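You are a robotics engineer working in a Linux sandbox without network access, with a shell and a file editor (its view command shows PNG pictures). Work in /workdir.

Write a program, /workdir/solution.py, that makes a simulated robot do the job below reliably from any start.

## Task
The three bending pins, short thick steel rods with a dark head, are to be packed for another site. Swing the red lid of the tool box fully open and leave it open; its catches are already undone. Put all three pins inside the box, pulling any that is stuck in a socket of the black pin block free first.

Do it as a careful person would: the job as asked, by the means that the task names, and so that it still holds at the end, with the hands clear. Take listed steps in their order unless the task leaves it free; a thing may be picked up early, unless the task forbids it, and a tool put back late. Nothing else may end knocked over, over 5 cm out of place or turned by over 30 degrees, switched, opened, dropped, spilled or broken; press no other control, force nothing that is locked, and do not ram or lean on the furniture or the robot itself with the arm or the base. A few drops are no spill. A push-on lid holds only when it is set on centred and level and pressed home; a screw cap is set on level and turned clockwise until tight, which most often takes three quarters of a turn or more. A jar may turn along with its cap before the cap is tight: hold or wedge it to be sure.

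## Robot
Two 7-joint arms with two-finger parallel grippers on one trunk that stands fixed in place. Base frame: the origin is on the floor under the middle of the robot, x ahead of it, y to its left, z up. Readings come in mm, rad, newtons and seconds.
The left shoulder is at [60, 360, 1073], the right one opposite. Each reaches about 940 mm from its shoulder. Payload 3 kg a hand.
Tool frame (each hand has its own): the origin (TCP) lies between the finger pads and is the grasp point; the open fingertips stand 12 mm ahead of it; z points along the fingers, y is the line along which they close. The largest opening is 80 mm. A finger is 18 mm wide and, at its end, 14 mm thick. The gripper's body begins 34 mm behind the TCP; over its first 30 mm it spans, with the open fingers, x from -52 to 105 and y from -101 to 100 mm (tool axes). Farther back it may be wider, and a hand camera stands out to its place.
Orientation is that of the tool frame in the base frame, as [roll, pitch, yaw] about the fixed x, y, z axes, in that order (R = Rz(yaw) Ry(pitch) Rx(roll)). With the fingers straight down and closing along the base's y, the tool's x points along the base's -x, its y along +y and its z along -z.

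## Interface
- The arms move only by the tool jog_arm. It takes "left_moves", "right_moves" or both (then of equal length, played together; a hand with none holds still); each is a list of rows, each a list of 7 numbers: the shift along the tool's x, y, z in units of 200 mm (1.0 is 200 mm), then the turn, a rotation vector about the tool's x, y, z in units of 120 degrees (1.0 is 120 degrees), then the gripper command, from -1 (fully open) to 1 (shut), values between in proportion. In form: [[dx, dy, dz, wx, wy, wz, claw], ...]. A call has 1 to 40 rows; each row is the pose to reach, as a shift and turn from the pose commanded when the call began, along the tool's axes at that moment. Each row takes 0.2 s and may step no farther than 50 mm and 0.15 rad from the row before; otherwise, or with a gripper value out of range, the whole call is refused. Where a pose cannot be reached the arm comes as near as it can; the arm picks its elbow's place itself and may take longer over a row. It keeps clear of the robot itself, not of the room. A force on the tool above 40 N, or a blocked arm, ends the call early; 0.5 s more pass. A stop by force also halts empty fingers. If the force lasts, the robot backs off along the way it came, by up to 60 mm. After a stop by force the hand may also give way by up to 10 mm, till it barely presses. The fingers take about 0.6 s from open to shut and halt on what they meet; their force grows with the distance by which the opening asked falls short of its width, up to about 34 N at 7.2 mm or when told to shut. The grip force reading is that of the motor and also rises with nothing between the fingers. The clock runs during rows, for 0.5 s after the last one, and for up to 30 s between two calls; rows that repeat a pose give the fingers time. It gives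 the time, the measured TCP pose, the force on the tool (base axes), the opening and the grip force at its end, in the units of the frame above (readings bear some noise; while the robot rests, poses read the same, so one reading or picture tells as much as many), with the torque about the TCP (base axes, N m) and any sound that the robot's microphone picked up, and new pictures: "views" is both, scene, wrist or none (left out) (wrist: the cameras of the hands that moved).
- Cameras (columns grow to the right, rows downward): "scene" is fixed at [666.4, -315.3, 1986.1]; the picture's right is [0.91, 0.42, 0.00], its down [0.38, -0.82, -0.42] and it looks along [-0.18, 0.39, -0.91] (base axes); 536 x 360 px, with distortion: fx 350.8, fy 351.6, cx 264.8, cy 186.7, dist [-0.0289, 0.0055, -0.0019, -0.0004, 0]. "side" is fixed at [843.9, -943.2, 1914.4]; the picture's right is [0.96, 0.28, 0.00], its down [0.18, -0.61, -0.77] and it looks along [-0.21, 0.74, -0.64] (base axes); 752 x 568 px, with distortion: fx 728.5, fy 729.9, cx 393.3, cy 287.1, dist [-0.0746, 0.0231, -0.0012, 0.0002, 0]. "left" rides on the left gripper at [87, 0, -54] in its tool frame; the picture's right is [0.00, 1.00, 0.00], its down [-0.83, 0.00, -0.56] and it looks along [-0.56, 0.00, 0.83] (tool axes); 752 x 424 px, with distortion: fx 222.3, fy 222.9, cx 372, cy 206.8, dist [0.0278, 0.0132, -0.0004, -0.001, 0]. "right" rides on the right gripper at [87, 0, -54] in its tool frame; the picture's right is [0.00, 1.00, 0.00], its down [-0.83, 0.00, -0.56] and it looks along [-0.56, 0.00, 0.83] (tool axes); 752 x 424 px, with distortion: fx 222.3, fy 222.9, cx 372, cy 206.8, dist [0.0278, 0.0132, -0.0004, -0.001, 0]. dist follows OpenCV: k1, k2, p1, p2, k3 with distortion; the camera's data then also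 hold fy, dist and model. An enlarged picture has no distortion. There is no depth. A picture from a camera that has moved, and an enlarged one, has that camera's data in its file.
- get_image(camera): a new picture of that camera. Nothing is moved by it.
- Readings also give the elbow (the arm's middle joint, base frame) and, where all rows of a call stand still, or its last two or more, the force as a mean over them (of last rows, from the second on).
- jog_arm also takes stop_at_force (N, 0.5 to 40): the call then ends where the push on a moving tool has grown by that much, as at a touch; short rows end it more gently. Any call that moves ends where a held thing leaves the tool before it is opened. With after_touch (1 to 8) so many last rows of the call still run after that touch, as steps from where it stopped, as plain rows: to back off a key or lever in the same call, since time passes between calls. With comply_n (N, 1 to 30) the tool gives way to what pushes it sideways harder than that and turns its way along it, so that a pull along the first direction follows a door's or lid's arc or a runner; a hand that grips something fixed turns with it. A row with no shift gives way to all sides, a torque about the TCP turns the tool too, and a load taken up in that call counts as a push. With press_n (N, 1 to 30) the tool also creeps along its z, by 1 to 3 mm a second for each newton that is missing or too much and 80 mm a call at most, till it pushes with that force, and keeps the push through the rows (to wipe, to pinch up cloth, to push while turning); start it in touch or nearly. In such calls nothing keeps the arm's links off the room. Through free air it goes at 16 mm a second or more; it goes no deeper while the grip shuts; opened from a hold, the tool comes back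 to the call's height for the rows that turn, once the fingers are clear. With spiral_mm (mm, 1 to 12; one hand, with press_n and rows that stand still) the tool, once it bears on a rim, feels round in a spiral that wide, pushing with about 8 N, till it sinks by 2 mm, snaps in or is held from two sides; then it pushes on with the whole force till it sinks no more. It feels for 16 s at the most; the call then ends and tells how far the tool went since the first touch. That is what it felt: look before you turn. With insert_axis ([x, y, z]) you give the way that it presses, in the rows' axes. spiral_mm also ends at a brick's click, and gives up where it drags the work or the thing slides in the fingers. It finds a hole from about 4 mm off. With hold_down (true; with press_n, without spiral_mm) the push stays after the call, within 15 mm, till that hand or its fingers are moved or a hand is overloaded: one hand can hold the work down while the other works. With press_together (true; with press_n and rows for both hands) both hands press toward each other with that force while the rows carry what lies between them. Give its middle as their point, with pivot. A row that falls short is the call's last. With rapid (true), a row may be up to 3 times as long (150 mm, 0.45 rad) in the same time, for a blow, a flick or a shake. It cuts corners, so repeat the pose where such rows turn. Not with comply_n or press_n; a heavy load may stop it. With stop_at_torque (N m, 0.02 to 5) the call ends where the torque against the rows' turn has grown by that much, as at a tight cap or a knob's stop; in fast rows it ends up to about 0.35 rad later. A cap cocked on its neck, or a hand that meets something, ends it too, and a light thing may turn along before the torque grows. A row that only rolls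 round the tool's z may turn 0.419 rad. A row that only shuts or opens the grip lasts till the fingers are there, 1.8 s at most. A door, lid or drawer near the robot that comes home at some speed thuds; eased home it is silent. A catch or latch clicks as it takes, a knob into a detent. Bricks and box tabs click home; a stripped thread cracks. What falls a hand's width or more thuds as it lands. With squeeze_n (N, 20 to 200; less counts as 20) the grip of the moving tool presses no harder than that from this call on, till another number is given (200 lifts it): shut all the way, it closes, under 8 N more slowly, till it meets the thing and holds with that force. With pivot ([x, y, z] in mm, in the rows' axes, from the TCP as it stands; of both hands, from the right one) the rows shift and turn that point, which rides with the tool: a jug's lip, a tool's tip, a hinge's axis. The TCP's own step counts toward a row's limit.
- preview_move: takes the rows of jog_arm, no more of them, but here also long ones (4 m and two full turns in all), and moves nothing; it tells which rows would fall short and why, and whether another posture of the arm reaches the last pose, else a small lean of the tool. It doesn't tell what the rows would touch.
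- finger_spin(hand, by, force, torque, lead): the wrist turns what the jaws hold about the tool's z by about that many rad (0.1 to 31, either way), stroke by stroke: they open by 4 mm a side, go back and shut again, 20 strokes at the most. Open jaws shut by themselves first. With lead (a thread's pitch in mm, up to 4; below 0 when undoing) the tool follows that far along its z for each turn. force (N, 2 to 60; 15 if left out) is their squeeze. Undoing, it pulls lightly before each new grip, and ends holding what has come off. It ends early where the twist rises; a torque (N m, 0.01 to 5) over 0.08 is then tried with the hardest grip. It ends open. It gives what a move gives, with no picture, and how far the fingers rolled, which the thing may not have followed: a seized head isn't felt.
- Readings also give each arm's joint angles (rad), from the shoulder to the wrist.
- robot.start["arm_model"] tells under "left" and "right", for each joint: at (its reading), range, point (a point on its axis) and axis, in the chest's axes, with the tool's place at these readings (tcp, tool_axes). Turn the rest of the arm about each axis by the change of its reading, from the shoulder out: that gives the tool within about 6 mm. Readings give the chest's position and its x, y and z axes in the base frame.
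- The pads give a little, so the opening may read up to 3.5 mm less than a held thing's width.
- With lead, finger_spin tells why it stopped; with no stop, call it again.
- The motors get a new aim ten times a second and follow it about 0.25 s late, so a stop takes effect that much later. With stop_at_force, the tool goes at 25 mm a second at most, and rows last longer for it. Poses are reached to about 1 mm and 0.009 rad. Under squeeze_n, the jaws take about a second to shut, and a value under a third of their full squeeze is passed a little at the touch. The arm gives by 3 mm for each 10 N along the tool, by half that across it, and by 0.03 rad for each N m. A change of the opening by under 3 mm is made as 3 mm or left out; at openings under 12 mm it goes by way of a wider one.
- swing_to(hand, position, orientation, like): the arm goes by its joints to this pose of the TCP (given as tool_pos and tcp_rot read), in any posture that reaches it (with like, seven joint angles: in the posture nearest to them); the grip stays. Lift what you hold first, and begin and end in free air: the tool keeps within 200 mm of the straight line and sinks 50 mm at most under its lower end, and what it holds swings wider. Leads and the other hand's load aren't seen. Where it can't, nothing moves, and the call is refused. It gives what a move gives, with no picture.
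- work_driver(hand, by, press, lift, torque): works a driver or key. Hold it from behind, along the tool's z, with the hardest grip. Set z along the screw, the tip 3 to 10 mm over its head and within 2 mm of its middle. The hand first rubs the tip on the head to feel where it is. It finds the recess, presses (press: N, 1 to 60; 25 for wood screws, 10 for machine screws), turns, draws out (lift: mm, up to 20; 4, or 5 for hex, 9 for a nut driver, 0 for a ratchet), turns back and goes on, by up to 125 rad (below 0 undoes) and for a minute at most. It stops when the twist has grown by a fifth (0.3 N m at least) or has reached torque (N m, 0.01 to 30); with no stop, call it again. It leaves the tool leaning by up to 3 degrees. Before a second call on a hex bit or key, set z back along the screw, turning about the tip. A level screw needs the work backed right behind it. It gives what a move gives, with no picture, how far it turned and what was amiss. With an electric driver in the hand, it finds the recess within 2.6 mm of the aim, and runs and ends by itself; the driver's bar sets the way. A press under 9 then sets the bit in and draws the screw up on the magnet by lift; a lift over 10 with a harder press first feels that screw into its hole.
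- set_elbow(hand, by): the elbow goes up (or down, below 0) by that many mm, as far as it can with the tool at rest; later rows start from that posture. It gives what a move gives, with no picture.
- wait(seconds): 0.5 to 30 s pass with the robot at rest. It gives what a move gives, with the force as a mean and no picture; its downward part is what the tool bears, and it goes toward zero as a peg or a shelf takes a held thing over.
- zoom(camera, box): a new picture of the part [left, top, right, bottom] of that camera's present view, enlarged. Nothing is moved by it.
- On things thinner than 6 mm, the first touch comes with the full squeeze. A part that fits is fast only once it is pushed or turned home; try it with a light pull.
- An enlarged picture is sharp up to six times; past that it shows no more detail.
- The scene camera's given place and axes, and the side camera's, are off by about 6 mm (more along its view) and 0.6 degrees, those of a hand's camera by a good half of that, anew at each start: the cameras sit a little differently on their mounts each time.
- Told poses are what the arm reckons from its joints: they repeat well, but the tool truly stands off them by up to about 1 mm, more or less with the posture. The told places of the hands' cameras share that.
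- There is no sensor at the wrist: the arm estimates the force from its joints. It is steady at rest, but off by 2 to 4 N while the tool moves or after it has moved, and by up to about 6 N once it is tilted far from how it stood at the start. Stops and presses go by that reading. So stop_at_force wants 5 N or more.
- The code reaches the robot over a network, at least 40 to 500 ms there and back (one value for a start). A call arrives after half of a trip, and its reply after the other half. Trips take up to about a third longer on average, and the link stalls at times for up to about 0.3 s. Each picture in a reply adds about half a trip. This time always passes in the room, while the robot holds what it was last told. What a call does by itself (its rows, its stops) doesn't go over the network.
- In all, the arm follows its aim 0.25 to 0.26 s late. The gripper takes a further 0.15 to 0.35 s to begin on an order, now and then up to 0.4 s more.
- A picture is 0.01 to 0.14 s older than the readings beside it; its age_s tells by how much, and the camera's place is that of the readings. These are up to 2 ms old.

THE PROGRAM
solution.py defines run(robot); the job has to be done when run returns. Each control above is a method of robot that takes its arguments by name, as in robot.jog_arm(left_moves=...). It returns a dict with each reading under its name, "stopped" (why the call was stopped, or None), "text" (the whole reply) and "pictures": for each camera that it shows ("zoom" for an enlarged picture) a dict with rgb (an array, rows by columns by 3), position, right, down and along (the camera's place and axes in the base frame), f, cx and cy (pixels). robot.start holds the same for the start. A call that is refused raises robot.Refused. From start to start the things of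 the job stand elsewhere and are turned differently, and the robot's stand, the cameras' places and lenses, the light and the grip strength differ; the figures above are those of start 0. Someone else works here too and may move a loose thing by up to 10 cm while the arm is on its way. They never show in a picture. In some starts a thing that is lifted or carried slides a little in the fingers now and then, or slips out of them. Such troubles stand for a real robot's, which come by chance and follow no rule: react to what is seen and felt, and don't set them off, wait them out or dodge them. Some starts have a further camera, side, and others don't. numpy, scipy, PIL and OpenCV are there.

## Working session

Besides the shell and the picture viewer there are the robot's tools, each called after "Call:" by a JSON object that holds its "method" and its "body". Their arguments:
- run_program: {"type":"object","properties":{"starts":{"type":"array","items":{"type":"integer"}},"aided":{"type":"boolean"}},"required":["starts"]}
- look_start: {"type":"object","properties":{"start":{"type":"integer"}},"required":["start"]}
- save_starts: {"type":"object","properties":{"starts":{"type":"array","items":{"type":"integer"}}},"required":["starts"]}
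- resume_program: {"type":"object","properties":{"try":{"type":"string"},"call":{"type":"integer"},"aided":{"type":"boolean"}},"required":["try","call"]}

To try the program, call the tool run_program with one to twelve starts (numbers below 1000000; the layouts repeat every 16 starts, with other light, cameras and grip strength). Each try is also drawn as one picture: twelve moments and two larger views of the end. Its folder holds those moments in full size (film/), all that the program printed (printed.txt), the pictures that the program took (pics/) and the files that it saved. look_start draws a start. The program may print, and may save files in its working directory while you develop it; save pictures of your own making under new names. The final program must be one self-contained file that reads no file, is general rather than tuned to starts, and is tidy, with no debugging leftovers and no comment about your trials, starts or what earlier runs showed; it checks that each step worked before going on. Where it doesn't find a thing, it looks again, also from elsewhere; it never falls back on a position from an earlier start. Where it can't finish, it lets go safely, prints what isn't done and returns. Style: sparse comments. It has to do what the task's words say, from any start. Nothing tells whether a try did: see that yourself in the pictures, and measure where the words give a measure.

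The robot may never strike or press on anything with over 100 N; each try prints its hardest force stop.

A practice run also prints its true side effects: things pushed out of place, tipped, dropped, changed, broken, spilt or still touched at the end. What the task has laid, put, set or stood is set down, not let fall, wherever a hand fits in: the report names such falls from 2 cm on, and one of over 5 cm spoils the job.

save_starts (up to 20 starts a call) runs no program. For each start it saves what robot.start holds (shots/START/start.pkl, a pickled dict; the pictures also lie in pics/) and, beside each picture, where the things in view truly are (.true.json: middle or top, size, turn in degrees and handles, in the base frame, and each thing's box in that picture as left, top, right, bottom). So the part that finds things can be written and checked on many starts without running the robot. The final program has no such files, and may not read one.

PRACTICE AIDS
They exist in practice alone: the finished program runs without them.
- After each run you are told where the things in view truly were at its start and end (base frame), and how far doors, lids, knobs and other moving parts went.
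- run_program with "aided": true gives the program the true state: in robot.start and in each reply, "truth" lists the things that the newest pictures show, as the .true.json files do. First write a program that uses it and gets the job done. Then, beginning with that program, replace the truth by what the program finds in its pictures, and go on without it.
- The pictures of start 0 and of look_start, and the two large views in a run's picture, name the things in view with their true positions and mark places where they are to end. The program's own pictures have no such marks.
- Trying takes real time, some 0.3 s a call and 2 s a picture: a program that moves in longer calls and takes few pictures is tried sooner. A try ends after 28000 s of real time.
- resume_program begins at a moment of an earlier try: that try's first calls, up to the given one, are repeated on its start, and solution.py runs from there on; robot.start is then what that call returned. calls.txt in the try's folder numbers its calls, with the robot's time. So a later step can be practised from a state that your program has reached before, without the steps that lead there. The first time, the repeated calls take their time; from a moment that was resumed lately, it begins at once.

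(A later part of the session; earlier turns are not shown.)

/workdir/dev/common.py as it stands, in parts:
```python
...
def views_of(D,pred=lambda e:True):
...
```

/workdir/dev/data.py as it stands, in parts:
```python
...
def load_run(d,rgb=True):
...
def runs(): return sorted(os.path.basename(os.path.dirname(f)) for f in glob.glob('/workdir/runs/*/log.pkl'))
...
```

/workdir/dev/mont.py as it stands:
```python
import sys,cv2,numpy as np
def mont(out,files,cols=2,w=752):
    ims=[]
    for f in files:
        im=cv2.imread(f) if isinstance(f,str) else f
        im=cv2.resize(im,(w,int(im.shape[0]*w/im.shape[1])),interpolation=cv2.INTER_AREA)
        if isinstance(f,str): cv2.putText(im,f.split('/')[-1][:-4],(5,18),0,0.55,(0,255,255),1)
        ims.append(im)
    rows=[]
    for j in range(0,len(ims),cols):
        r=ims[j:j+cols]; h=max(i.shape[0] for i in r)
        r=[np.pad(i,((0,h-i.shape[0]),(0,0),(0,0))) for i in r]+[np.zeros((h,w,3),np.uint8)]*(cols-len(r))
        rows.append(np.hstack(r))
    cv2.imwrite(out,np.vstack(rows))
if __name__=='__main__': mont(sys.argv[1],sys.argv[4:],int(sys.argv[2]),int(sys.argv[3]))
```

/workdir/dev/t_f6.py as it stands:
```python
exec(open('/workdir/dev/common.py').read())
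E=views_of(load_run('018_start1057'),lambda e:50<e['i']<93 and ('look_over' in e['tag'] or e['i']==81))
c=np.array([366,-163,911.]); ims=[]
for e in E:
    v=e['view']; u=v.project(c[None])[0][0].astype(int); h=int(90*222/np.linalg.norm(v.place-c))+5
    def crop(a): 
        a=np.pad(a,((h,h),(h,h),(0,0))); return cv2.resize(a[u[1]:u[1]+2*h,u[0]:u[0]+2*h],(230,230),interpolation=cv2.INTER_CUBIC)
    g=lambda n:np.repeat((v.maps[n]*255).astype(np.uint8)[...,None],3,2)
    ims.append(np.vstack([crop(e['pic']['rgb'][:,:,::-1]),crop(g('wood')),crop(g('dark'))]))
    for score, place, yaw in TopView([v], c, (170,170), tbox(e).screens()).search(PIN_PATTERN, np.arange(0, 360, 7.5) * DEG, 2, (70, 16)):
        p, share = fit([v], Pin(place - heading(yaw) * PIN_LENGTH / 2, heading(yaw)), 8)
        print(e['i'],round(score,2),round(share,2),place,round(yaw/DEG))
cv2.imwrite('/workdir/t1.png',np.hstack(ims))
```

View /workdir/t1.png

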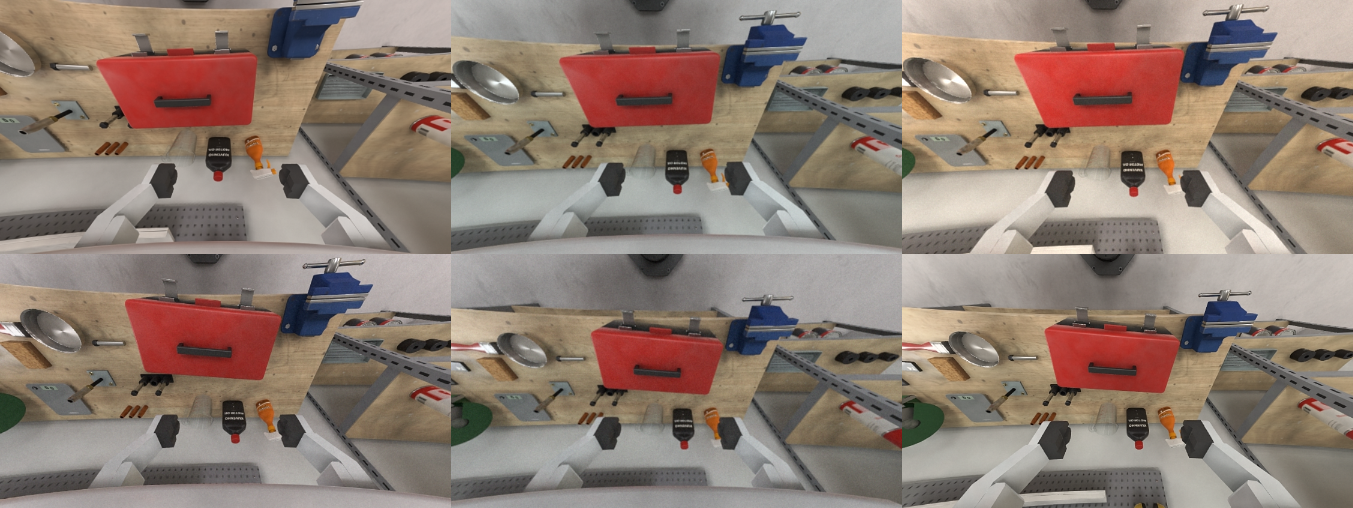

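```bash
cd /workdir/dev && sed -i 's/^    def crop(a): $/    if not v.project(c[None])[1][0]: print(e["i"],"unseen"); continue\n    def crop(a):/' t_f6.py && python3 t_f6.py
```

```text
55 1.23 0.89 [ 367. -165.  911.] 105
55 0.75 0.12 [ 313. -174.  911.] 308
58 0.92 0.77 [ 367. -165.  911.] 105
58 0.9 0.38 [ 346. -279.  911.] 270
81 0.96 0.81 [ 367. -165.  911.] 105
81 0.86 0.36 [ 346. -156.  911.] 75
87 unseen
89 unseen
92 0.98 0.33 [ 352. -279.  911.] 270
92 0.86 0.38 [ 361. -168.  911.] 300
```

View /workdir/t1.png

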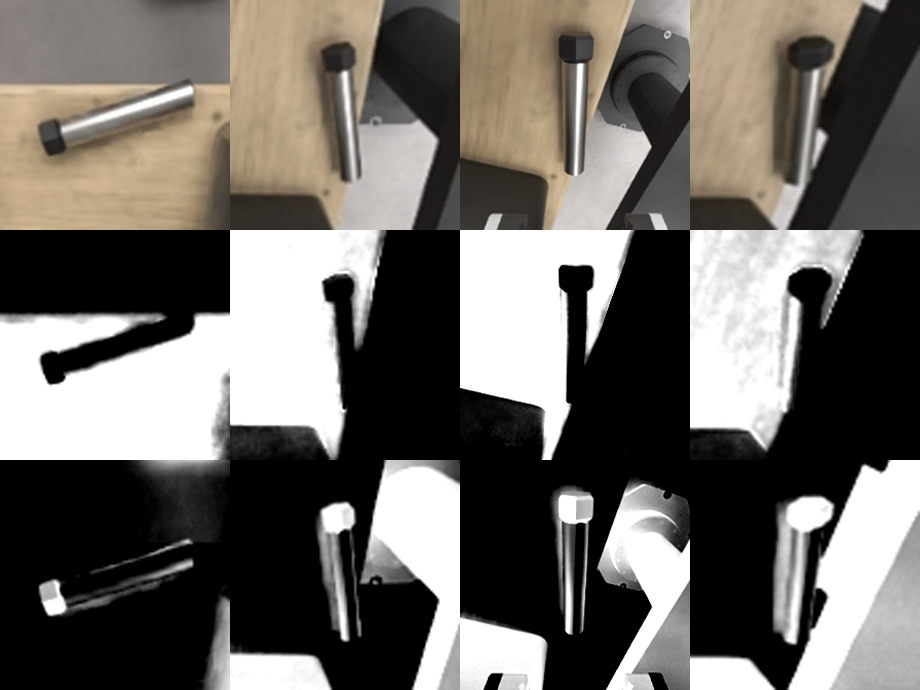

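```bash
cd /workdir/dev && cat > t_cand.py <<'EOF'
exec(open('/workdir/dev/common.py').read())
R=[r for r in runs() if r>='009'][int(sys.argv[1])::2]
out=[]
for r in R:
    E=views_of(load_run(r),lambda e:'look_over' in e['tag'] or 'aim_at_pin' in e['tag'])
    sv=[e for e in E if 'look_over' in e['tag']][:7]; cl=[e for e in E if 'aim_at' in e['tag']][:6]
    for e in sv+cl:
        v=e['view']
        out.append({k:e[k] for k in('run','i','cam','tag','truth','known','opening','file')}|{'pic':{k:x for k,x in e['pic'].items() if k!='rgb'},'mount':(v.place,v.axes),'wood':e['camera'].wood})
pickle.dump(out,open(f'pinviews{sys.argv[1]}.pkl','wb')); print(len(out))
EOF
(python3 t_cand.py 0 &) ; python3 t_cand.py 1; sleep 15; ls -la pinviews*
```

```text
229
223
-rw-r--r-- 1 agent agent 667721 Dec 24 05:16 pinviews0.pkl
-rw-r--r-- 1 agent agent 648388 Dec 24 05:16 pinviews1.pkl
```

```bash
cd /workdir/dev; ls -la; cat build.sh; wc -l p*.py
```

```text
total 427044
drwxr-xr-x 2 agent agent      4096 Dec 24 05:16 .
drwxr-xr-x 8 agent agent      4096 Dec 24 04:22 ..
-rw-r--r-- 1 agent agent      2806 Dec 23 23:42 base.py
-rwxr-xr-x 1 agent agent       356 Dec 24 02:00 build.sh
-rw-r--r-- 1 agent agent      1749 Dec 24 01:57 common.py
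-rw-r--r-- 1 agent agent      2454 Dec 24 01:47 data.py
-rw-r--r-- 1 agent agent       639 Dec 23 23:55 dbg.py
-rw-r--r-- 1 agent agent      1629 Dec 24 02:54 events.py
-rw-r--r-- 1 agent agent 379002310 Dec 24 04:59 firsts.pkl
-rw-r--r-- 1 agent agent       860 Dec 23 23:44 geo.py
-rw-r--r-- 1 agent agent      1468 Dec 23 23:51 kin0.py
-rw-r--r-- 1 agent agent  56597767 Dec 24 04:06 lidviews.pkl
-rw-r--r-- 1 agent agent      1208 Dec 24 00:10 logproxy.py
-rw-r--r-- 1 agent agent       936 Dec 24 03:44 m1.txt
-rw-r--r-- 1 agent agent       773 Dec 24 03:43 m2.txt
-rw-r--r-- 1 agent agent      5446 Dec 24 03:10 mock.py
-rw-r--r-- 1 agent agent      1437 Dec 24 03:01 mockrun.py
-rw-r--r-- 1 agent agent       725 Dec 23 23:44 mont.py
-rw-r--r-- 1 agent agent       415 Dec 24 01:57 onlevel.txt
-rw-r--r-- 1 agent agent      7472 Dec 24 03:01 p0_head.py
-rw-r--r-- 1 agent agent      8352 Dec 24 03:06 p1_kin.py
-rw-r--r-- 1 agent agent      6851 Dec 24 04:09 p2_opts.py
-rw-r--r-- 1 agent agent      5424 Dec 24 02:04 p3_arm.py
-rw-r--r-- 1 agent agent      8460 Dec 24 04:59 p4a_view.py
-rw-r--r-- 1 agent agent     11273 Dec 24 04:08 p4b_find.py
-rw-r--r-- 1 agent agent     21679 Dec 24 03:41 p5_job.py
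-rw-r--r-- 1 agent agent    667721 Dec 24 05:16 pinviews0.pkl
-rw-r--r-- 1 agent agent    648388 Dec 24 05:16 pinviews1.pkl
-rw-r--r-- 1 agent agent      1117 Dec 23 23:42 probe1.py
-rw-r--r-- 1 agent agent      1712 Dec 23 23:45 probe2.py
-rw-r--r-- 1 agent agent      1318 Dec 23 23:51 probe3.py
-rw-r--r-- 1 agent agent      3860 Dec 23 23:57 probe4.py
-rw-r--r-- 1 agent agent      2524 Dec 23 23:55 reach.py
-rw-r--r-- 1 agent agent      1574 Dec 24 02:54 replay.py
-rw-r--r-- 1 agent agent      1372 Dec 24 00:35 showlog.py
-rw-r--r-- 1 agent agent      1301 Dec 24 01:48 t_body.py
-rw-r--r-- 1 agent agent       618 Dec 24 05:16 t_cand.py
-rw-r--r-- 1 agent agent       801 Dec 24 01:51 t_clut.py
-rw-r--r-- 1 agent agent      1633 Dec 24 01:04 t_col.py
-rw-r--r-- 1 agent agent       531 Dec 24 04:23 t_col2.py
-rw-r--r-- 1 agent agent       957 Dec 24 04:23 t_col3.py
-rw-r--r-- 1 agent agent       725 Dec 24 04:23 t_col4.py
-rw-r--r-- 1 agent agent      1189 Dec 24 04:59 t_col5.py
-rw-r--r-- 1 agent agent      1033 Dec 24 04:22 t_f5.py
-rw-r--r-- 1 agent agent      1026 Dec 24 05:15 t_f6.py
-rw-r--r-- 1 agent agent      1141 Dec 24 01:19 t_find1.py
-rw-r--r-- 1 agent agent      3260 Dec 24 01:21 t_find2.py
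-rw-r--r-- 1 agent agent      1626 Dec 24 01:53 t_find3.py
-rw-r--r-- 1 agent agent      1511 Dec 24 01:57 t_find4.py
-rw-r--r-- 1 agent agent       847 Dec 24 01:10 t_fit1.py
-rw-r--r-- 1 agent agent       325 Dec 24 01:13 t_fit2.py
-rw-r--r-- 1 agent agent       363 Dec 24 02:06 t_h.py
-rw-r--r-- 1 agent agent       694 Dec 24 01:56 t_lay.py
-rw-r--r-- 1 agent agent      1122 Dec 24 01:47 t_lid.py
-rw-r--r-- 1 agent agent       800 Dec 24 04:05 t_lid2.py
-rw-r--r-- 1 agent agent       623 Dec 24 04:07 t_lid3.py
-rw-r--r-- 1 agent agent       338 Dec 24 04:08 t_lid4.py
-rw-r--r-- 1 agent agent      1211 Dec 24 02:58 t_map.py
-rw-r--r-- 1 agent agent       402 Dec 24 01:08 t_off.py
-rw-r--r-- 1 agent agent       730 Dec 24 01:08 t_off2.py
-rw-r--r-- 1 agent agent      1140 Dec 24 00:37 t_pad0.py
-rw-r--r-- 1 agent agent      1678 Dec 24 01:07 t_pad1.py
-rw-r--r-- 1 agent agent       733 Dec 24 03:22 t_r1.py
-rw-r--r-- 1 agent agent       900 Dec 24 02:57 t_r2.py
-rw-r--r-- 1 agent agent       969 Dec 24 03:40 t_r3.py
-rw-r--r-- 1 agent agent      1840 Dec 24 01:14 t_shape.py
-rw-r--r-- 1 agent agent      2262 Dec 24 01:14 t_shape2.py
-rw-r--r-- 1 agent agent       872 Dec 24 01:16 t_shape3.py
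-rw-r--r-- 1 agent agent      1481 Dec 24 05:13 t_slide.py
-rw-r--r-- 1 agent agent      1306 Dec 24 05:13 t_slips.py
-rw-r--r-- 1 agent agent       764 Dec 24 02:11 t_st.py
-rw-r--r-- 1 agent agent       869 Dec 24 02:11 t_st2.py
-rw-r--r-- 1 agent agent       308 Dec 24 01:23 t_tab.py
-rw-r--r-- 1 agent agent       712 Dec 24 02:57 t_tab2.py
-rw-r--r-- 1 agent agent       848 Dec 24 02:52 t_v.py
-rw-r--r-- 1 agent agent      1097 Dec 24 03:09 t_wt.py
-rw-r--r-- 1 agent agent      2185 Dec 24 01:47 truth_eyes.py
-rw-r--r-- 1 agent agent       862 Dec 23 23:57 util.py
#!/bin/bash
cd /workdir/dev
parts="p0_head.py p1_kin.py p2_opts.py p4a_view.py p4b_find.py p3_arm.py p5_job.py"
[ "$1" = log ] && parts="$parts logproxy.py"
python3 - $parts <<'PY'
import sys,ast
s='\n\n\n'.join(open(f).read().strip('\n') for f in sys.argv[1:])+'\n'
ast.parse(s); open('/workdir/solution.py','w').write(s); print(s.count('\n'),'lines')
PY
  222 p0_head.py
  160 p1_kin.py
  166 p2_opts.py
  112 p3_arm.py
  166 p4a_view.py
  239 p4b_find.py
  457 p5_job.py
   23 probe1.py
   34 probe2.py
   20 probe3.py
   52 probe4.py
 1651 total
```

```bash
cd /workdir/dev; cat p0_head.py p1_kin.py p2_opts.py p4a_view.py
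```

```text
"""Opens the tool box by the tab of its lid and lays the three bending pins inside.

Lengths are in mm and angles in rad, in the robot's base frame unless said otherwise.
"""
from dataclasses import dataclass, replace
from itertools import product

import cv2
import numpy as np
from scipy import ndimage
from scipy.spatial.transform import Rotation

X, Y, Z = np.eye(3)
DEG = np.pi / 180

# Tool box, in its own frame: x to the front, y along the hinge, z up from the bench.
BOX_HALF = (103.0, 198.5)
WALL, FLOOR, RIM, LID_TOP, HANDLE_TOP = 4.0, 4.0, 124.0, 176.0, 210.0
HINGE = np.array([-105.5, 0.0, RIM])
TAB = np.array([113.0, 0.0, 130.0])
TAB_HALF = np.array([7.5, 35.0, 5.0])
LID_UPRIGHT, LID_OPEN = 83 * DEG, 105 * DEG

# Pins and pin block.
PINS = 3
PIN_LENGTH, HEAD_LENGTH, SHAFT_RADIUS, HEAD_RADIUS = 115.0, 15.0, 10.0, 12.5
LYING_HEIGHT = 11.0
BLOCK_HALF = (74.0, 25.0)
BLOCK_PLATE, SOCKET_TOP, SOCKET_PITCH, SOCKET_RADIUS = 8.0, 45.0, 50.0, 17.5

FINGERTIP = 12.0
CAMERA = np.array([87.0, 0.0, -54.0])
PAD_EDGE = np.array([(9.5, 4, 9.4), (9.5, 9, 9.4), (9.5, 9, -4.6), (-9.5, 9, -4.6), (-9.5, 4, -4.6)])
BENCH = 900.0
WANTED_GAP = 14.0
JOINT_WEIGHTS = np.array([1, 1, 1, 1, 0.7, 0.7, 0.4])


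class Trouble(Exception):
    """A step did not work; the caller may look again and retry."""


def unit(v):
    v = np.asarray(v, float)
    return v / np.linalg.norm(v, axis=-1, keepdims=True)


def turn(axis, angle):
    return Rotation.from_rotvec(np.asarray(axis, float) * angle).as_matrix()


def heading(angle):
    return np.array([np.cos(angle), np.sin(angle), 0.0])


def hand_frame(yaw, pitch=0.0, roll=0.0):
    """Fingers down, camera side toward yaw; pitch raises the camera side."""
    x = heading(yaw)
    return np.column_stack([x, np.cross(-Z, x), -Z]) @ turn(X, roll) @ turn(Y, pitch)


def blend(a, b, t):
    spin = Rotation.from_matrix(a[1].T @ b[1]).as_rotvec()
    return a[0] + (b[0] - a[0]) * t, a[1] @ turn(spin, t)


def solid(centre, half, axes=np.eye(3)):
    return np.asarray(centre, float), axes, np.asarray(half, float)


def distance_to(points, solids):
    nearest = np.full(points.shape[:-1], np.inf)
    for centre, axes, half in solids:
        q = np.abs((points - centre) @ axes) - half
        outside = np.sqrt((np.maximum(q, 0) ** 2).sum(-1))
        nearest = np.minimum(nearest, outside + np.minimum(q.max(-1), 0))
    return nearest


def slab(half_x, half_y, radius, height):
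    """Points round a level rectangle with rounded corners."""
    return np.array([[(half_x - radius) * a, (half_y - radius) * b, height] + heading(angle) * [a, b, 0] * radius
                     for a in (-1, 1) for b in (-1, 1) for angle in np.linspace(0, np.pi / 2, 4)])


def rod(start, end, radius):
    """Points round the two ends of a cylinder."""
    way = unit(end - start)
    side = unit(np.cross(way, X if abs(way[2]) > 0.8 else Z))
    angles = np.linspace(0, 2 * np.pi, 16, endpoint=False)[:, None]
    ring = radius * (side * np.cos(angles) + np.cross(way, side) * np.sin(angles))
    return np.vstack([start + ring, end + ring])


BODY_SHAPE = np.vstack([slab(*BOX_HALF, 15, z) for z in (0, RIM)])
LID_SHAPE = np.vstack([slab(104.5, 199.5, 15, RIM), slab(104.5, 199.5, 15, LID_TOP - 5),
                       slab(100, 196, 11, LID_TOP + 1)])
TAB_SHAPE = TAB + np.vstack([slab(*TAB_HALF[:2], 2, z * TAB_HALF[2]) for z in (-1, 1)])


@dataclass
class Box:
    origin: np.ndarray
    yaw: float
    lid: float = 0.0

    @property
    def axes(self):
        return turn(Z, self.yaw)

    @property
    def lid_axes(self):
        return self.axes @ turn(Y, -self.lid)

    def on_body(self, local):
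        return self.origin + np.asarray(local, float) @ self.axes.T

    def on_lid(self, local):
        return self.on_body(HINGE) + (np.asarray(local, float) - HINGE) @ self.lid_axes.T

    def local(self, point):
        return (point - self.origin) @ self.axes

    @property
    def middle(self):
        return self.origin

    def moved(self, shift, spin):
        return Box(self.origin + shift, self.yaw + spin[2], self.lid)

    def edges(self, view):
        yield "red", view.outline(self.on_lid(LID_SHAPE), 10)
        if self.lid:
            yield "dark", view.outline(self.on_body(BODY_SHAPE), 10)
        else:  # seen at a low angle, the lid's sides mirror the bench and don't look red
            yield "red", view.outline(self.on_lid(LID_SHAPE[LID_SHAPE[:, 2] > RIM + 10]), 10)
        yield "red", view.outline(self.on_lid(TAB_SHAPE), 2.5)

    def covers(self, points):
        return (np.abs(self.local(points)[..., :2]) < BOX_HALF).all(-1)

    def screens(self):
        return self.solids() + [solid(self.on_body(Z * RIM / 2), [*BOX_HALF, RIM / 2], self.axes)]

    def solids(self):
        a, b = BOX_HALF
        body = []
        for s in (-1, 1):
            body += [([s * (a - WALL / 2), 0, RIM / 2], [WALL / 2, b, RIM / 2]),
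                     ([0, s * (b - WALL / 2), RIM / 2], [a, WALL / 2, RIM / 2]),
                     ([a + 25, s * 112, 86], [25, 22, 14])]
        lid = [([0, 0, (RIM + LID_TOP) / 2], [a + 1.5, b + 1, (LID_TOP - RIM) / 2]),
               ([0, 0, (LID_TOP + HANDLE_TOP) / 2], [10, 76, (HANDLE_TOP - LID_TOP) / 2])]
        if self.lid == LID_OPEN:
            lid.append((TAB, [TAB_HALF[0], 135, TAB_HALF[2]]))
        return ([solid(self.on_body(c), h, self.axes) for c, h in body]
                + [solid(self.on_lid(c), h, self.lid_axes) for c, h in lid])


@dataclass(eq=False)
class Pin:
    top: np.ndarray
    way: np.ndarray

    def at(self, length):
        return self.top + self.way * length

    @property
    def middle(self):
        return self.at(PIN_LENGTH / 2)

    @property
    def yaw(self):
        return np.arctan2(self.way[1], self.way[0])

    @property
    def upright(self):
        return self.way[2] < -0.8

    def moved(self, shift, spin):
        way = turn(spin, 1) @ self.way
        return Pin(self.middle + shift - way * PIN_LENGTH / 2, way)

    def edges(self, view):
        yield "dark", view.outline(rod(self.top, self.at(HEAD_LENGTH), HEAD_RADIUS - 1), 2)
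        if self.upright:
            yield "dark", view.outline(rod(self.at(78), self.at(PIN_LENGTH), SOCKET_RADIUS), 4)
        else:
            # The shaft's flanks mirror the wood, so only a narrower band looks like steel.
            yield "not wood", view.outline(rod(self.at(HEAD_LENGTH), self.at(PIN_LENGTH - 1), 7), 3)

    def solids(self):
        side = unit(np.cross(self.way, X if self.upright else Z))
        axes = np.column_stack([self.way, side, np.cross(self.way, side)])
        return [solid(self.middle, [PIN_LENGTH / 2, HEAD_RADIUS, HEAD_RADIUS], axes)]


@dataclass
class Block:
    origin: np.ndarray
    yaw: float

    @property
    def middle(self):
        return self.origin

    def moved(self, shift, spin):
        return Block(self.origin + shift, self.yaw + spin[2])

    def edges(self, view):
        plate = np.vstack([slab(*BLOCK_HALF, 1, z) for z in (0, BLOCK_PLATE)])
        yield "dark", view.outline(self.origin + plate @ turn(Z, self.yaw).T, 4)
        for socket in self.sockets():
            yield "dark", view.outline(rod(socket + Z * BLOCK_PLATE, socket + Z * SOCKET_TOP, SOCKET_RADIUS), 4)

    def sockets(self):
        return [self.origin + heading(self.yaw) * SOCKET_PITCH * k for k in (-1, 0, 1)]

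    def solids(self):
        return [solid(self.origin, [*BLOCK_HALF, SOCKET_TOP], turn(Z, self.yaw))]


class Chain:
    """Kinematics of one arm, for many postures at once, and its shape as spheres."""

    def __init__(self, start, side):
        model = start["arm_model"][side]
        chest = np.array(start["chest axes"]).T
        place = np.array(start["chest position"])
        self.mirror = 1 if side == "right" else -1
        self.rest = np.array(model["at"])
        self.low, self.high = np.array(model["range"]).T
        self.point = np.array(model["point"]) @ chest.T + place
        self.axis = unit(model["axis"]) @ chest.T
        self.tcp = chest @ model["tcp"] + place
        self.tool = Rotation.from_matrix(chest @ np.array(model["tool_axes"]).T).as_matrix()
        self.cross = np.array([np.cross(np.eye(3), a) for a in self.axis])
        self.arm_spheres = self._arm_spheres()

    def _arm_spheres(self):
        shoulder, _, upper, elbow, wrist = self.point[:5]
        forearm = self.axis[4] * np.sign(self.axis[4] @ (elbow - wrist))
        inner = self.axis[5] * self.mirror
        spheres = [(2, shoulder + (upper - shoulder) * t, 62) for t in (0.3, 0.55, 0.8)]
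        spheres += [(3, elbow + self.axis[3] * s, 62) for s in (-50, 0, 50)]
        spheres += [(4, wrist + forearm * t, 58) for t in (0, 160, 210, 260, 310)]
        spheres += [(4, wrist + forearm * t + inner * s, r)
                    for t, s, r in ((0, 50, 55), (0, 88, 45), (50, 90, 42), (100, 85, 42), (150, 55, 48))]
        spheres += [(5, self.tcp - self.tool[:, 2] * t, r) for t, r in ((165, 46), (205, 52), (245, 46))]
        return [np.array(column) for column in zip(*spheres)]

    def hand_spheres(self, opening, load=()):
        """Rows of x, y, z, radius in the tool frame; the fingers and the load come last."""
        body = [(0, y, -54, 21) for y in np.linspace(-81, 81, 10)]
        body += [(0, y, -84, 25) for y in np.linspace(-77, 77, 7)]
        body += [(0, 0, -120, 45), (-34, 0, -56, 20), (-34, 0, -86, 20), (93, 0, -62, 21), (62, 0, -82, 12)]
        body += [(t, -t * self.mirror, -120, r) for t, r in ((30, 34), (55, 28))]
        ends = [(0, s * (opening / 2 + y), z, r)
                for s in (-1, 1) for y, z, r in ((6, 3, 9), (9, -10, 10), (14, -24, 12))]
        return np.array(body + ends + list(load), float), len(body)

    def links(self, postures):
        angle = (postures - self.rest)[..., None, None]
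        R = np.eye(3) + np.sin(angle) * self.cross + (1 - np.cos(angle)) * (self.cross @ self.cross)
        t = self.point - (R @ self.point[:, :, None])[..., 0]
        for i in range(1, 7):
            t[:, i] = t[:, i - 1] + (R[:, i - 1] @ t[:, i, :, None])[..., 0]
            R[:, i] = R[:, i - 1] @ R[:, i]
        return R, t

    def forward(self, postures):
        R, t = self.links(np.atleast_2d(postures))
        return R[:, 6] @ self.tcp + t[:, 6], R[:, 6] @ self.tool

    def solve(self, postures, place, frame, rounds):
        """Least-motion steps toward the poses; gives the postures and whether they got there."""
        for _ in range(rounds):
            R, t = self.links(postures)
            tcp = R[:, 6] @ self.tcp + t[:, 6]
            D = frame @ (R[:, 6] @ self.tool).transpose(0, 2, 1)
            spin = (D[:, [2, 0, 1], [1, 2, 0]] - D[:, [1, 2, 0], [2, 0, 1]]) / 2
            angle = np.arctan2(np.linalg.norm(spin, axis=1), (np.trace(D, axis1=1, axis2=2) - 1) / 2)
            error = np.hstack([(place - tcp) / 300, unit(spin + 1e-12) * angle[:, None]])
            axis = (R @ self.axis[:, :, None])[..., 0]
            lever = tcp[:, None] - (R @ self.point[:, :, None])[..., 0] - t
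            J = np.concatenate([np.cross(axis, lever) / 300, axis], 2)
            step = (J @ np.linalg.solve(J.transpose(0, 2, 1) @ J + 1e-3 * np.eye(6), error[..., None]))[..., 0]
            step /= np.maximum(1, np.abs(step).max(1, keepdims=True) / 0.5)
            postures = np.clip(postures + step, self.low, self.high)
        return postures, np.linalg.norm(error, axis=1) < 4e-3

    def seeds(self, place, frame, rng):
        """Varied elbow-up postures that point the arm and the hand roughly the right way."""
        n = len(place)
        offset = place - self.point[0]
        bearing = np.arctan2(offset[:, 1], offset[:, 0]) * self.mirror
        swivel = rng.uniform(-1.5, 1.5, n)
        postures = np.column_stack([bearing - 0.8 * swivel, rng.uniform(0.1, 0.8, n), swivel, rng.uniform(1.1, 2, n),
                                    -0.5 * swivel, rng.uniform(1, 1.8, n), np.zeros(n)])
        side = np.einsum("nij,ni->nj", self.forward(postures)[1], frame[:, :, 0])
        middle = (self.low[6] + self.high[6]) / 2 + rng.uniform(-0.7, 0.7, n)
        twist = np.arctan2(side[:, 1], side[:, 0]) * self.mirror
        postures[:, 6] = (twist - middle + np.pi) % (2 * np.pi) - np.pi + middle
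        return np.clip(postures, self.low, self.high)

    def joint_room(self, postures):
        room = np.minimum(postures - self.low, self.high - postures).min(1)
        return np.minimum(room, postures[:, 3] - 0.55)  # the arm is straight near 0.47

    def spheres(self, postures, hand):
        R, t = self.links(postures)
        link, centre, radius = self.arm_spheres
        arm = (R[:, link] @ centre[:, :, None])[..., 0] + t[:, link]
        tool = (hand[:, :3] @ self.tool.T + self.tcp) @ R[:, 6].transpose(0, 2, 1) + t[:, 6, None]
        return np.concatenate([arm, tool], 1), np.concatenate([radius + 12, hand[:, 3]])


@dataclass
class Room:
    """What one arm has to keep clear of. The fingers and their load may come down to the bench."""
    bench: float
    solids: list
    other_arm: tuple
    worktop: object

    def clearance(self, chain, postures, hand, with_fingers=True):
        shape, n_body = hand
        centres, radii = chain.spheres(postures, shape if with_fingers else shape[:n_body])
        gaps = distance_to(centres, self.solids) - radii
        n = len(chain.arm_spheres[0]) + n_body
        over = centres[:, :n, 2] - self.bench - FLOOR
        if self.worktop:
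            over = np.minimum(over, self.worktop.clearance(centres[:, :n]))
        gaps[:, :n] = np.minimum(gaps[:, :n], over - radii[:n])
        others, other_radii = self.other_arm
        square = (centres ** 2).sum(-1)[..., None] - 2 * centres @ others.T + (others ** 2).sum(-1)
        apart = (np.sqrt(np.maximum(square, 0)) - other_radii).min(-1) - radii - 20
        return np.minimum(gaps, apart).min(1)


@dataclass
class Plan:
    score: float
    gap: float
    poses: list
    postures: np.ndarray
    note: object


def best_plans(chain, options, rooms, hand, rng, now, with_fingers=True, tries=12, keep=8):
    """Ranks options (cost, poses, note), each followed from several first postures."""
    steps = len(options[0][1])
    rooms = rooms if isinstance(rooms, list) else [rooms] * steps
    places = np.array([[p for p, _ in poses] for _, poses, _ in options])
    frames = np.array([[R for _, R in poses] for _, poses, _ in options])
    which = np.repeat(np.arange(len(options)), tries)
    postures = chain.seeds(places[which, 0], frames[which, 0], rng)
    postures[::tries] = now
    path = np.zeros((len(which), 0, 7))
    gap = np.full(len(which), WANTED_GAP)
    slack = np.full(len(which), 0.3)
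    for k in range(steps):
        postures, reached = chain.solve(postures, places[which, k], frames[which, k], 5 if k else 18)
        slack = np.minimum(slack, chain.joint_room(postures))
        good = reached & (slack > 0.08)
        if good.any():
            gap[good] = np.minimum(gap[good], rooms[k].clearance(chain, postures[good], hand, with_fingers))
< truncated lines 368-395 >
...  reach: float
    depth: float = 0.0
    head_first: bool = False

    def load(self):
        way = np.array([np.cos(self.slope), 0, np.sin(self.slope)])
        return [(*(way * t + Z * self.depth), 12) for t in np.linspace(self.reach - PIN_LENGTH + 10, self.reach - 10, 6)]

    def laid(self, spot, yaw):
        way = heading(yaw)
        end = spot + way * self.reach + Z * LYING_HEIGHT
        return Pin(end, -way) if self.head_first else Pin(end - way * PIN_LENGTH, way)


LEVEL_GRIP = Grip(0.0, 64.0)


def is_pin_wide(opening):
    return 14 < opening < 29


def backed_off(pose, distance):
    return pose[0] - pose[1][:, 2] * distance, pose[1]


def raised(pose, height):
    return pose[0] + Z * height, pose[1]


def tip_drop(frame, opening):
    """How far under the TCP the lowest corner of the fingertips is."""
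    return np.abs(frame[2]) @ [9, opening / 2 + 14, FINGERTIP]


def lid_swing(box, first_lean, last_lean, side, steps):
    """The pads pinch the tab's two ends with their leading corner, and the tab swivels between them."""
    poses = []
    for t in np.linspace(box.lid / LID_OPEN, 1, steps):
        lean = first_lean + (last_lean - first_lean) * t
        frame = hand_frame(box.yaw + (np.pi if side > 0 else 0), lean * side)
        grip = replace(box, lid=t * LID_OPEN).on_lid(TAB_GRIP)
        poses.append((grip - frame @ (PAD_CORNER * [side, 1, 1]), frame))
    return poses


def lid_options(box):
    options = []
    for side, leans in ((1, (22, 30, 40)), (-1, (32, 40, 48))):
        for first in leans:
            for last in (60, 45, 30, 15, 0, -15):
                note = first * DEG, last * DEG, side
                swing = lid_swing(box, *note, 9)
                poses = [backed_off(swing[0], 90)] + swing + [backed_off(swing[-1], 40)]
                options.append((abs(first - 30) * 0.1 + abs(last - 5) * 0.1 + (side < 0) * 3, poses, note))
    return options


def wall_options(box, shift):
    """Poses that take the front wall by its rim and slide the box: above, grip, shifted, above."""
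    options = []
    for y in (0, -40, 40):
        for side in (1, -1):
            for pitch in (0, 15, -15, 30):
                frame = hand_frame(box.yaw + side * np.pi / 2, pitch * DEG)
                grip = box.on_body([BOX_HALF[0] - WALL / 2, y, RIM - 12]), frame
                end = grip[0] + shift, frame
                options.append((abs(y) * 0.1 + abs(pitch) * 0.1, [raised(grip, 60), grip, end, raised(end, 60)], None))
    return options


def standing_options(pin):
    options = []
    for yaw in np.arange(0, 360, 15) * DEG:
        for length, lean in ((NECK, 15), (NECK, 25), (NECK, 35), (NECK, 45), (HEAD, 20), (HEAD, 35)):
            grip = pin.at(length), hand_frame(yaw, -lean * DEG)
            poses = [backed_off(grip, 80), backed_off(grip, 40), grip, raised(grip, 30), raised(grip, 55)]
            options.append((abs(lean - 25) * 0.15 + (length == HEAD) * 9, poses,
                            Grip((90 - lean) * DEG, PIN_LENGTH - length)))
    return options


def lying_option(pin, head_first, pitch, roll, reach):
    frame = hand_frame(pin.yaw + np.pi * head_first, pitch * DEG, roll * DEG)
    height = tip_drop(frame, APPROACH_OPENING) + 2 - LYING_HEIGHT
    grip = pin.at(reach if head_first else PIN_LENGTH - reach) + Z * height, frame
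    poses = [raised(grip, 110), raised(grip, 45), grip, raised(grip, 20), raised(grip, 50)]
    cost = abs(pitch) * 0.15 + abs(roll) * 0.7 + ((reach - 64) / 9) ** 2
    return cost, poses, Grip(pitch * DEG, reach, height, head_first)


def pick_options(pin):
    """Poses: above, close above, grip, half lifted, lifted."""
    if pin.upright:
        return standing_options(pin)
    ways = product((False, True), PITCHES, (0, -8, 8), (64, 76, 55, 90, 30))
    return [lying_option(pin, *way) for way in ways]


def lay_poses(spot, yaw, roll, grip, height):
    """Lowers a held pin from over height till it lies level with the TCP over spot.

    A sloping pin is set down on its end and swivels in the pads as the hand sinks.
    """
    first = np.clip(grip.slope, 0, 48 * DEG)
    poses = []
    for t in np.linspace(1, 0, 5):
        dip, frame = first * t, hand_frame(yaw, max(grip.slope - first, 0) * t, roll)
        rise = max(grip.reach * np.sin(dip) + (SHAFT_RADIUS + grip.depth) * np.cos(dip),
                   tip_drop(frame, RELEASE_OPENING) + 2.5 + 25 * t)
        poses.append((spot + heading(yaw) * grip.reach * (1 - np.cos(dip)) * 0.5 + Z * rise, frame))
    return [raised(poses[0], height + 35), raised(poses[0], height / 2 + 10)] + poses


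def gap_between(a, b):
    along = np.linspace(0, PIN_LENGTH, 12)[:, None]
    return np.linalg.norm(a.at(along)[:, None, :2] - b.at(along)[None, :, :2], axis=2).min()


def crowding(pin, others):
    return sum(max(0, PIN_SPACING - gap_between(pin, other)) for other in others)


def box_options(box, grip, taken, shoulder):
    """Places across the box, filled from the end nearest to the arm."""
    near = np.sign(box.local(shoulder)[1])
    options = []
    for y, way, (skew, roll) in product(np.linspace(-84, 84, 22), (1, -1),
                                        ((0, 0), (0, -10), (0, 10), (-20, 0), (20, 0))):
        yaw = box.yaw + (way < 0) * np.pi + skew * DEG
        spot = box.on_body([-27 * way, y, FLOOR])
        laid = grip.laid(spot, yaw)
        if max(abs(box.local(laid.at(end))[0]) for end in (0, PIN_LENGTH)) < BOX_HALF[0] - WALL - 10:
            cost = (84 - y * near) * 0.06 + abs(roll) * 0.5 + abs(skew) * 0.3 + 3 * crowding(laid, taken)
            options.append((cost, lay_poses(spot, yaw, roll * DEG, grip, RIM), laid))
    return options


def bench_option(cost, middle, yaw, grip):
    spot = middle - heading(yaw) * (grip.reach - PIN_LENGTH / 2)
    return cost, lay_poses(spot, yaw, 0, grip, 50), grip.laid(spot, yaw)


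def look_options(target, yaws, distance, elevations=(67, 55, 78)):
    """Hand poses whose camera has the target well clear of the fingers. yaws: (cost, yaw)."""
    options = []
    for cost, yaw in yaws:
        for rank, elevation in enumerate(np.array(elevations) * DEG):
            for scale in (1.0, 0.85, 1.15):
                frame = hand_frame(yaw, elevation - 67 * DEG)
                camera = target + distance * scale * (heading(yaw) * np.cos(elevation) + Z * np.sin(elevation))
                options.append((cost + 2 * rank + 15 * abs(scale - 1), [(camera - frame @ CAMERA, frame)], None))
    return options


def ramp(values, zero, one):
    return np.clip((values - zero) / (one - zero), 0, 1)


def tints(rgb):
    """Red over green and green over blue as log ratios, and the brightness."""
    rgb = rgb.astype(np.float32)
    logs = np.log(cv2.GaussianBlur(rgb, (0, 0), 0.6) + 4)
    return logs[..., 0] - logs[..., 1], logs[..., 1] - logs[..., 2], rgb.max(2)


def wood_colour(rgb):
    """Tints and brightness of the bench, which is a little warmer than the greys whatever the colour cast."""
    colours = np.stack(tints(rgb), -1).reshape(-1, 3)
    colours = colours[colours[:, 2] > 0.45 * np.median(colours[:, 2])]
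    grey = np.median(colours[colours[:, 1] < np.percentile(colours[:, 1], 45)], axis=0)
    red, warm, _ = (colours - grey).T
    wooden = (red > 0) & (red < 0.28) & (warm > 0.13) & (warm < 0.38)
    return np.median(colours[wooden], axis=0) if wooden.mean() > 0.01 else grey + [0.11, 0.22, 0]


def first_hit(origin, points, solids):
    """Where the lines of sight enter a solid, as a share of the way to the points."""
    first = np.full(points.shape[:-1], np.inf)
    for centre, axes, half in solids:
        start, way = (origin - centre) @ axes, (points - origin) @ axes + 1e-9
        a, b = (-half - start) / way, (half - start) / way
        near, far = np.minimum(a, b).max(-1), np.maximum(a, b).min(-1)
        first = np.where((near < far) & (far > 0), np.minimum(first, near), first)
    return first


class View:
    """A picture with its camera, and how red, dark and wooden each pixel looks."""

    def __init__(self, picture, wood):
        self.axes = np.column_stack([picture[name] for name in ("right", "down", "along")])
        self.place = np.array(picture["position"], float)
        self.focal = np.array([picture["f"], picture.get("fy", picture["f"])])
        self.centre = np.array([picture["cx"], picture["cy"]])
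        self.dist = np.array(picture.get("dist", np.zeros(5)), float)
        self.size = np.array(picture["rgb"].shape[1::-1])
        self.opening = None
        red, warm, value = tints(picture["rgb"])
        red, warm, value = red - wood[0], warm - wood[1], value / wood[2]
        wooden = ramp(warm, -0.15, -0.04) * ramp(warm, 0.3, 0.2) * ramp(red, 0.4, 0.25) * ramp(value, 0.25, 0.45)
        self.maps = {"red": ramp(red, 0.2, 0.75) * ramp(warm - 0.3 * red, 0.1, -0.05),
                     "dark": ramp(value, 0.75, 0.3), "wood": wooden, "not wood": 1 - wooden,
                     "light": np.log(value + 0.05)}

    def project(self, points):
        """Pixels of the points, and which of them are in the picture and clear of the fingers."""
        local = (points - self.place) @ self.axes
        x, y = np.clip(np.moveaxis(local[..., :2] / np.maximum(local[..., 2:], 1), -1, 0), -3, 3)
        k1, k2, p1, p2, k3 = self.dist
        r = x * x + y * y
        gain = 1 + r * (k1 + r * (k2 + r * k3))
        pixels = self.centre + self.focal * np.stack([x * gain + 2 * p1 * x * y + p2 * (r + 2 * x * x),
                                                      y * gain + 2 * p2 * x * y + p1 * (r + 2 * y * y)], -1)
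        seen = (local[..., 2] > 20) & (r < 4) & (pixels > 1).all(-1) & (pixels < self.size - 2).all(-1)
        if self.opening is not None:
            beside = np.abs(x) * 93 - self.opening / 2
            seen &= (y < 0.27) | (y < 0.78) & ((beside < -6) | (beside > 85 * y - 4))
        return pixels, seen

    def sample(self, name, points):
        pixels, seen = self.project(points)
        values = ndimage.map_coordinates(self.maps[name], np.moveaxis(pixels[..., ::-1], -1, 0),
                                         order=1, mode="nearest")
        return values, seen

    def along(self, corners, inside, spacing):
        """Points along a line of corners, with the normals that point away from inside as seen here."""
        edges = np.diff(corners, axis=0)
        ends = np.concatenate([[0], np.cumsum(np.linalg.norm(edges, axis=1))])
        marks = np.arange(spacing / 2, ends[-1], spacing)
        k = np.searchsorted(ends, marks) - 1
        points = corners[k] + unit(edges[k]) * (marks - ends[k])[:, None]
        normals = unit(np.cross(edges[k], points - self.place) + 1e-9)
        return points, normals * np.sign(((points - inside) * normals).sum(1, keepdims=True))

    def outline(self, cloud, spacing):
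        """The rim of a convex part, as seen here."""
        middle = cloud.mean(0)
        toward = unit(middle - self.place)
        side = unit(np.cross(toward, [0.6, 0.8, 0.01]))
        local = (cloud - self.place) @ np.column_stack([side, np.cross(toward, side), toward])
        flat = 1000 * local[:, :2] / np.maximum(local[:, 2:], 5)
        hull = cv2.convexHull(flat.astype(np.float32), returnPoints=False).ravel()
        return self.along(cloud[np.append(hull, hull[0])], middle, spacing)

    def contrasts(self, name, points, normals, reach, blur, screens=()):
        """How strongly a look ends at 41 offsets along each normal, within twice reach; and which are seen."""
        offsets = np.linspace(-2.8, 2.8, 57)[:, None] * reach
        values, seen = self.sample(name, points[:, None] + normals[:, None] * offsets)
        width = 10 * blur / reach
        fall = ndimage.gaussian_filter1d(values, width, order=1, mode="nearest") * width * -2.5
        seen = ndimage.minimum_filter1d(seen, 5) & (first_hit(self.place, points, screens) > 1)[:, None]
        return (np.clip(fall, 0, 1) * seen)[:, 8:-8], seen[:, 28]


def fit(views, thing, reach, shifts=None, turns=(Z,), screens=()):
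    """Moves a thing till its outline lies on the pictures' edges; gives it and the share that does."""
    shifts = turn(Z, thing.yaw).T[:2] if shifts is None else shifts
    count = len(shifts) + len(turns)
    steps = {4: 5, 5: 3}.get(count, 8)
    grid = np.stack(np.meshgrid(*[np.linspace(-1, 1, 2 * steps + 1)] * count), -1).reshape(-1, count)
    while True:
        blur = max(0.8 * reach / steps, 0.8)
        rows = [(*view.contrasts(name, points, normals, reach, blur, screens), points, normals)
                for view in views for name, (points, normals) in thing.edges(view)]
        contrasts, seen, points, normals = (np.concatenate(column) for column in zip(*rows))
        if seen.sum() < 8:
            return thing, 0.0
        contrasts, points, normals = contrasts[seen], points[seen], normals[seen]
        radius = np.linalg.norm(points - thing.middle, axis=1).max()
        moves = np.array([[*way, 0, 0, 0] for way in shifts] + [[0, 0, 0, *axis / radius] for axis in turns])
        levers = np.hstack([normals, np.cross(points - thing.middle, normals)]) @ moves.T
        score = -0.002 * len(points) * (grid ** 2).sum(1)
        for lever, contrast in zip(levers, contrasts):
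            score += np.interp(grid @ lever, np.linspace(-2, 2, 41), contrast)
        motion = reach * grid[score.argmax()] @ moves
        thing = thing.moved(motion[:3], motion[3:])
        if reach < 2.1:
            return thing, float((contrasts.max(1) > 0.2).mean())
        reach = max(2, reach * min(0.55, 2.2 / steps))


@dataclass
class Pads:
    """The edges of the dark pads against the pale fingers, which show where a hand's camera really sits."""
    middle: np.ndarray
    frame: np.ndarray
    opening: float

    def moved(self, shift, spin):
        return Pads(self.middle + shift, turn(spin, 1) @ self.frame, self.opening)

    def edges(self, view):
        for side in (-1, 1):
            corners = self.middle + (PAD_EDGE + Y * self.opening / 2) * [1, side, 1] @ self.frame.T
            yield "dark", view.along(corners, corners.mean(0), 1.0)


class HandCamera:
    """Places a hand's pictures by the tool's pose and by what they show of the pads."""

    def __init__(self, picture):
        self.wood = wood_colour(picture["rgb"])
        self.mounts = []

    def view(self, picture, pose, opening):
        place, frame = pose
        view = View(picture, self.wood)
        if opening > 70:
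            pads, _ = fit([view], Pads(place, frame, opening), 12, view.axes.T, ())
            pads, share = fit([view], pads, 2, view.axes.T, [view.axes[:, 2]])
            if share > 0.8:
                self.mounts.append(np.vstack([view.place - pads.middle, view.axes.T]) @ pads.frame)
        if self.mounts:
            mount = np.median(self.mounts, axis=0) @ frame.T
            view.place, view.axes = place + mount[0], mount[1:].T
        view.opening = opening
        return view
```

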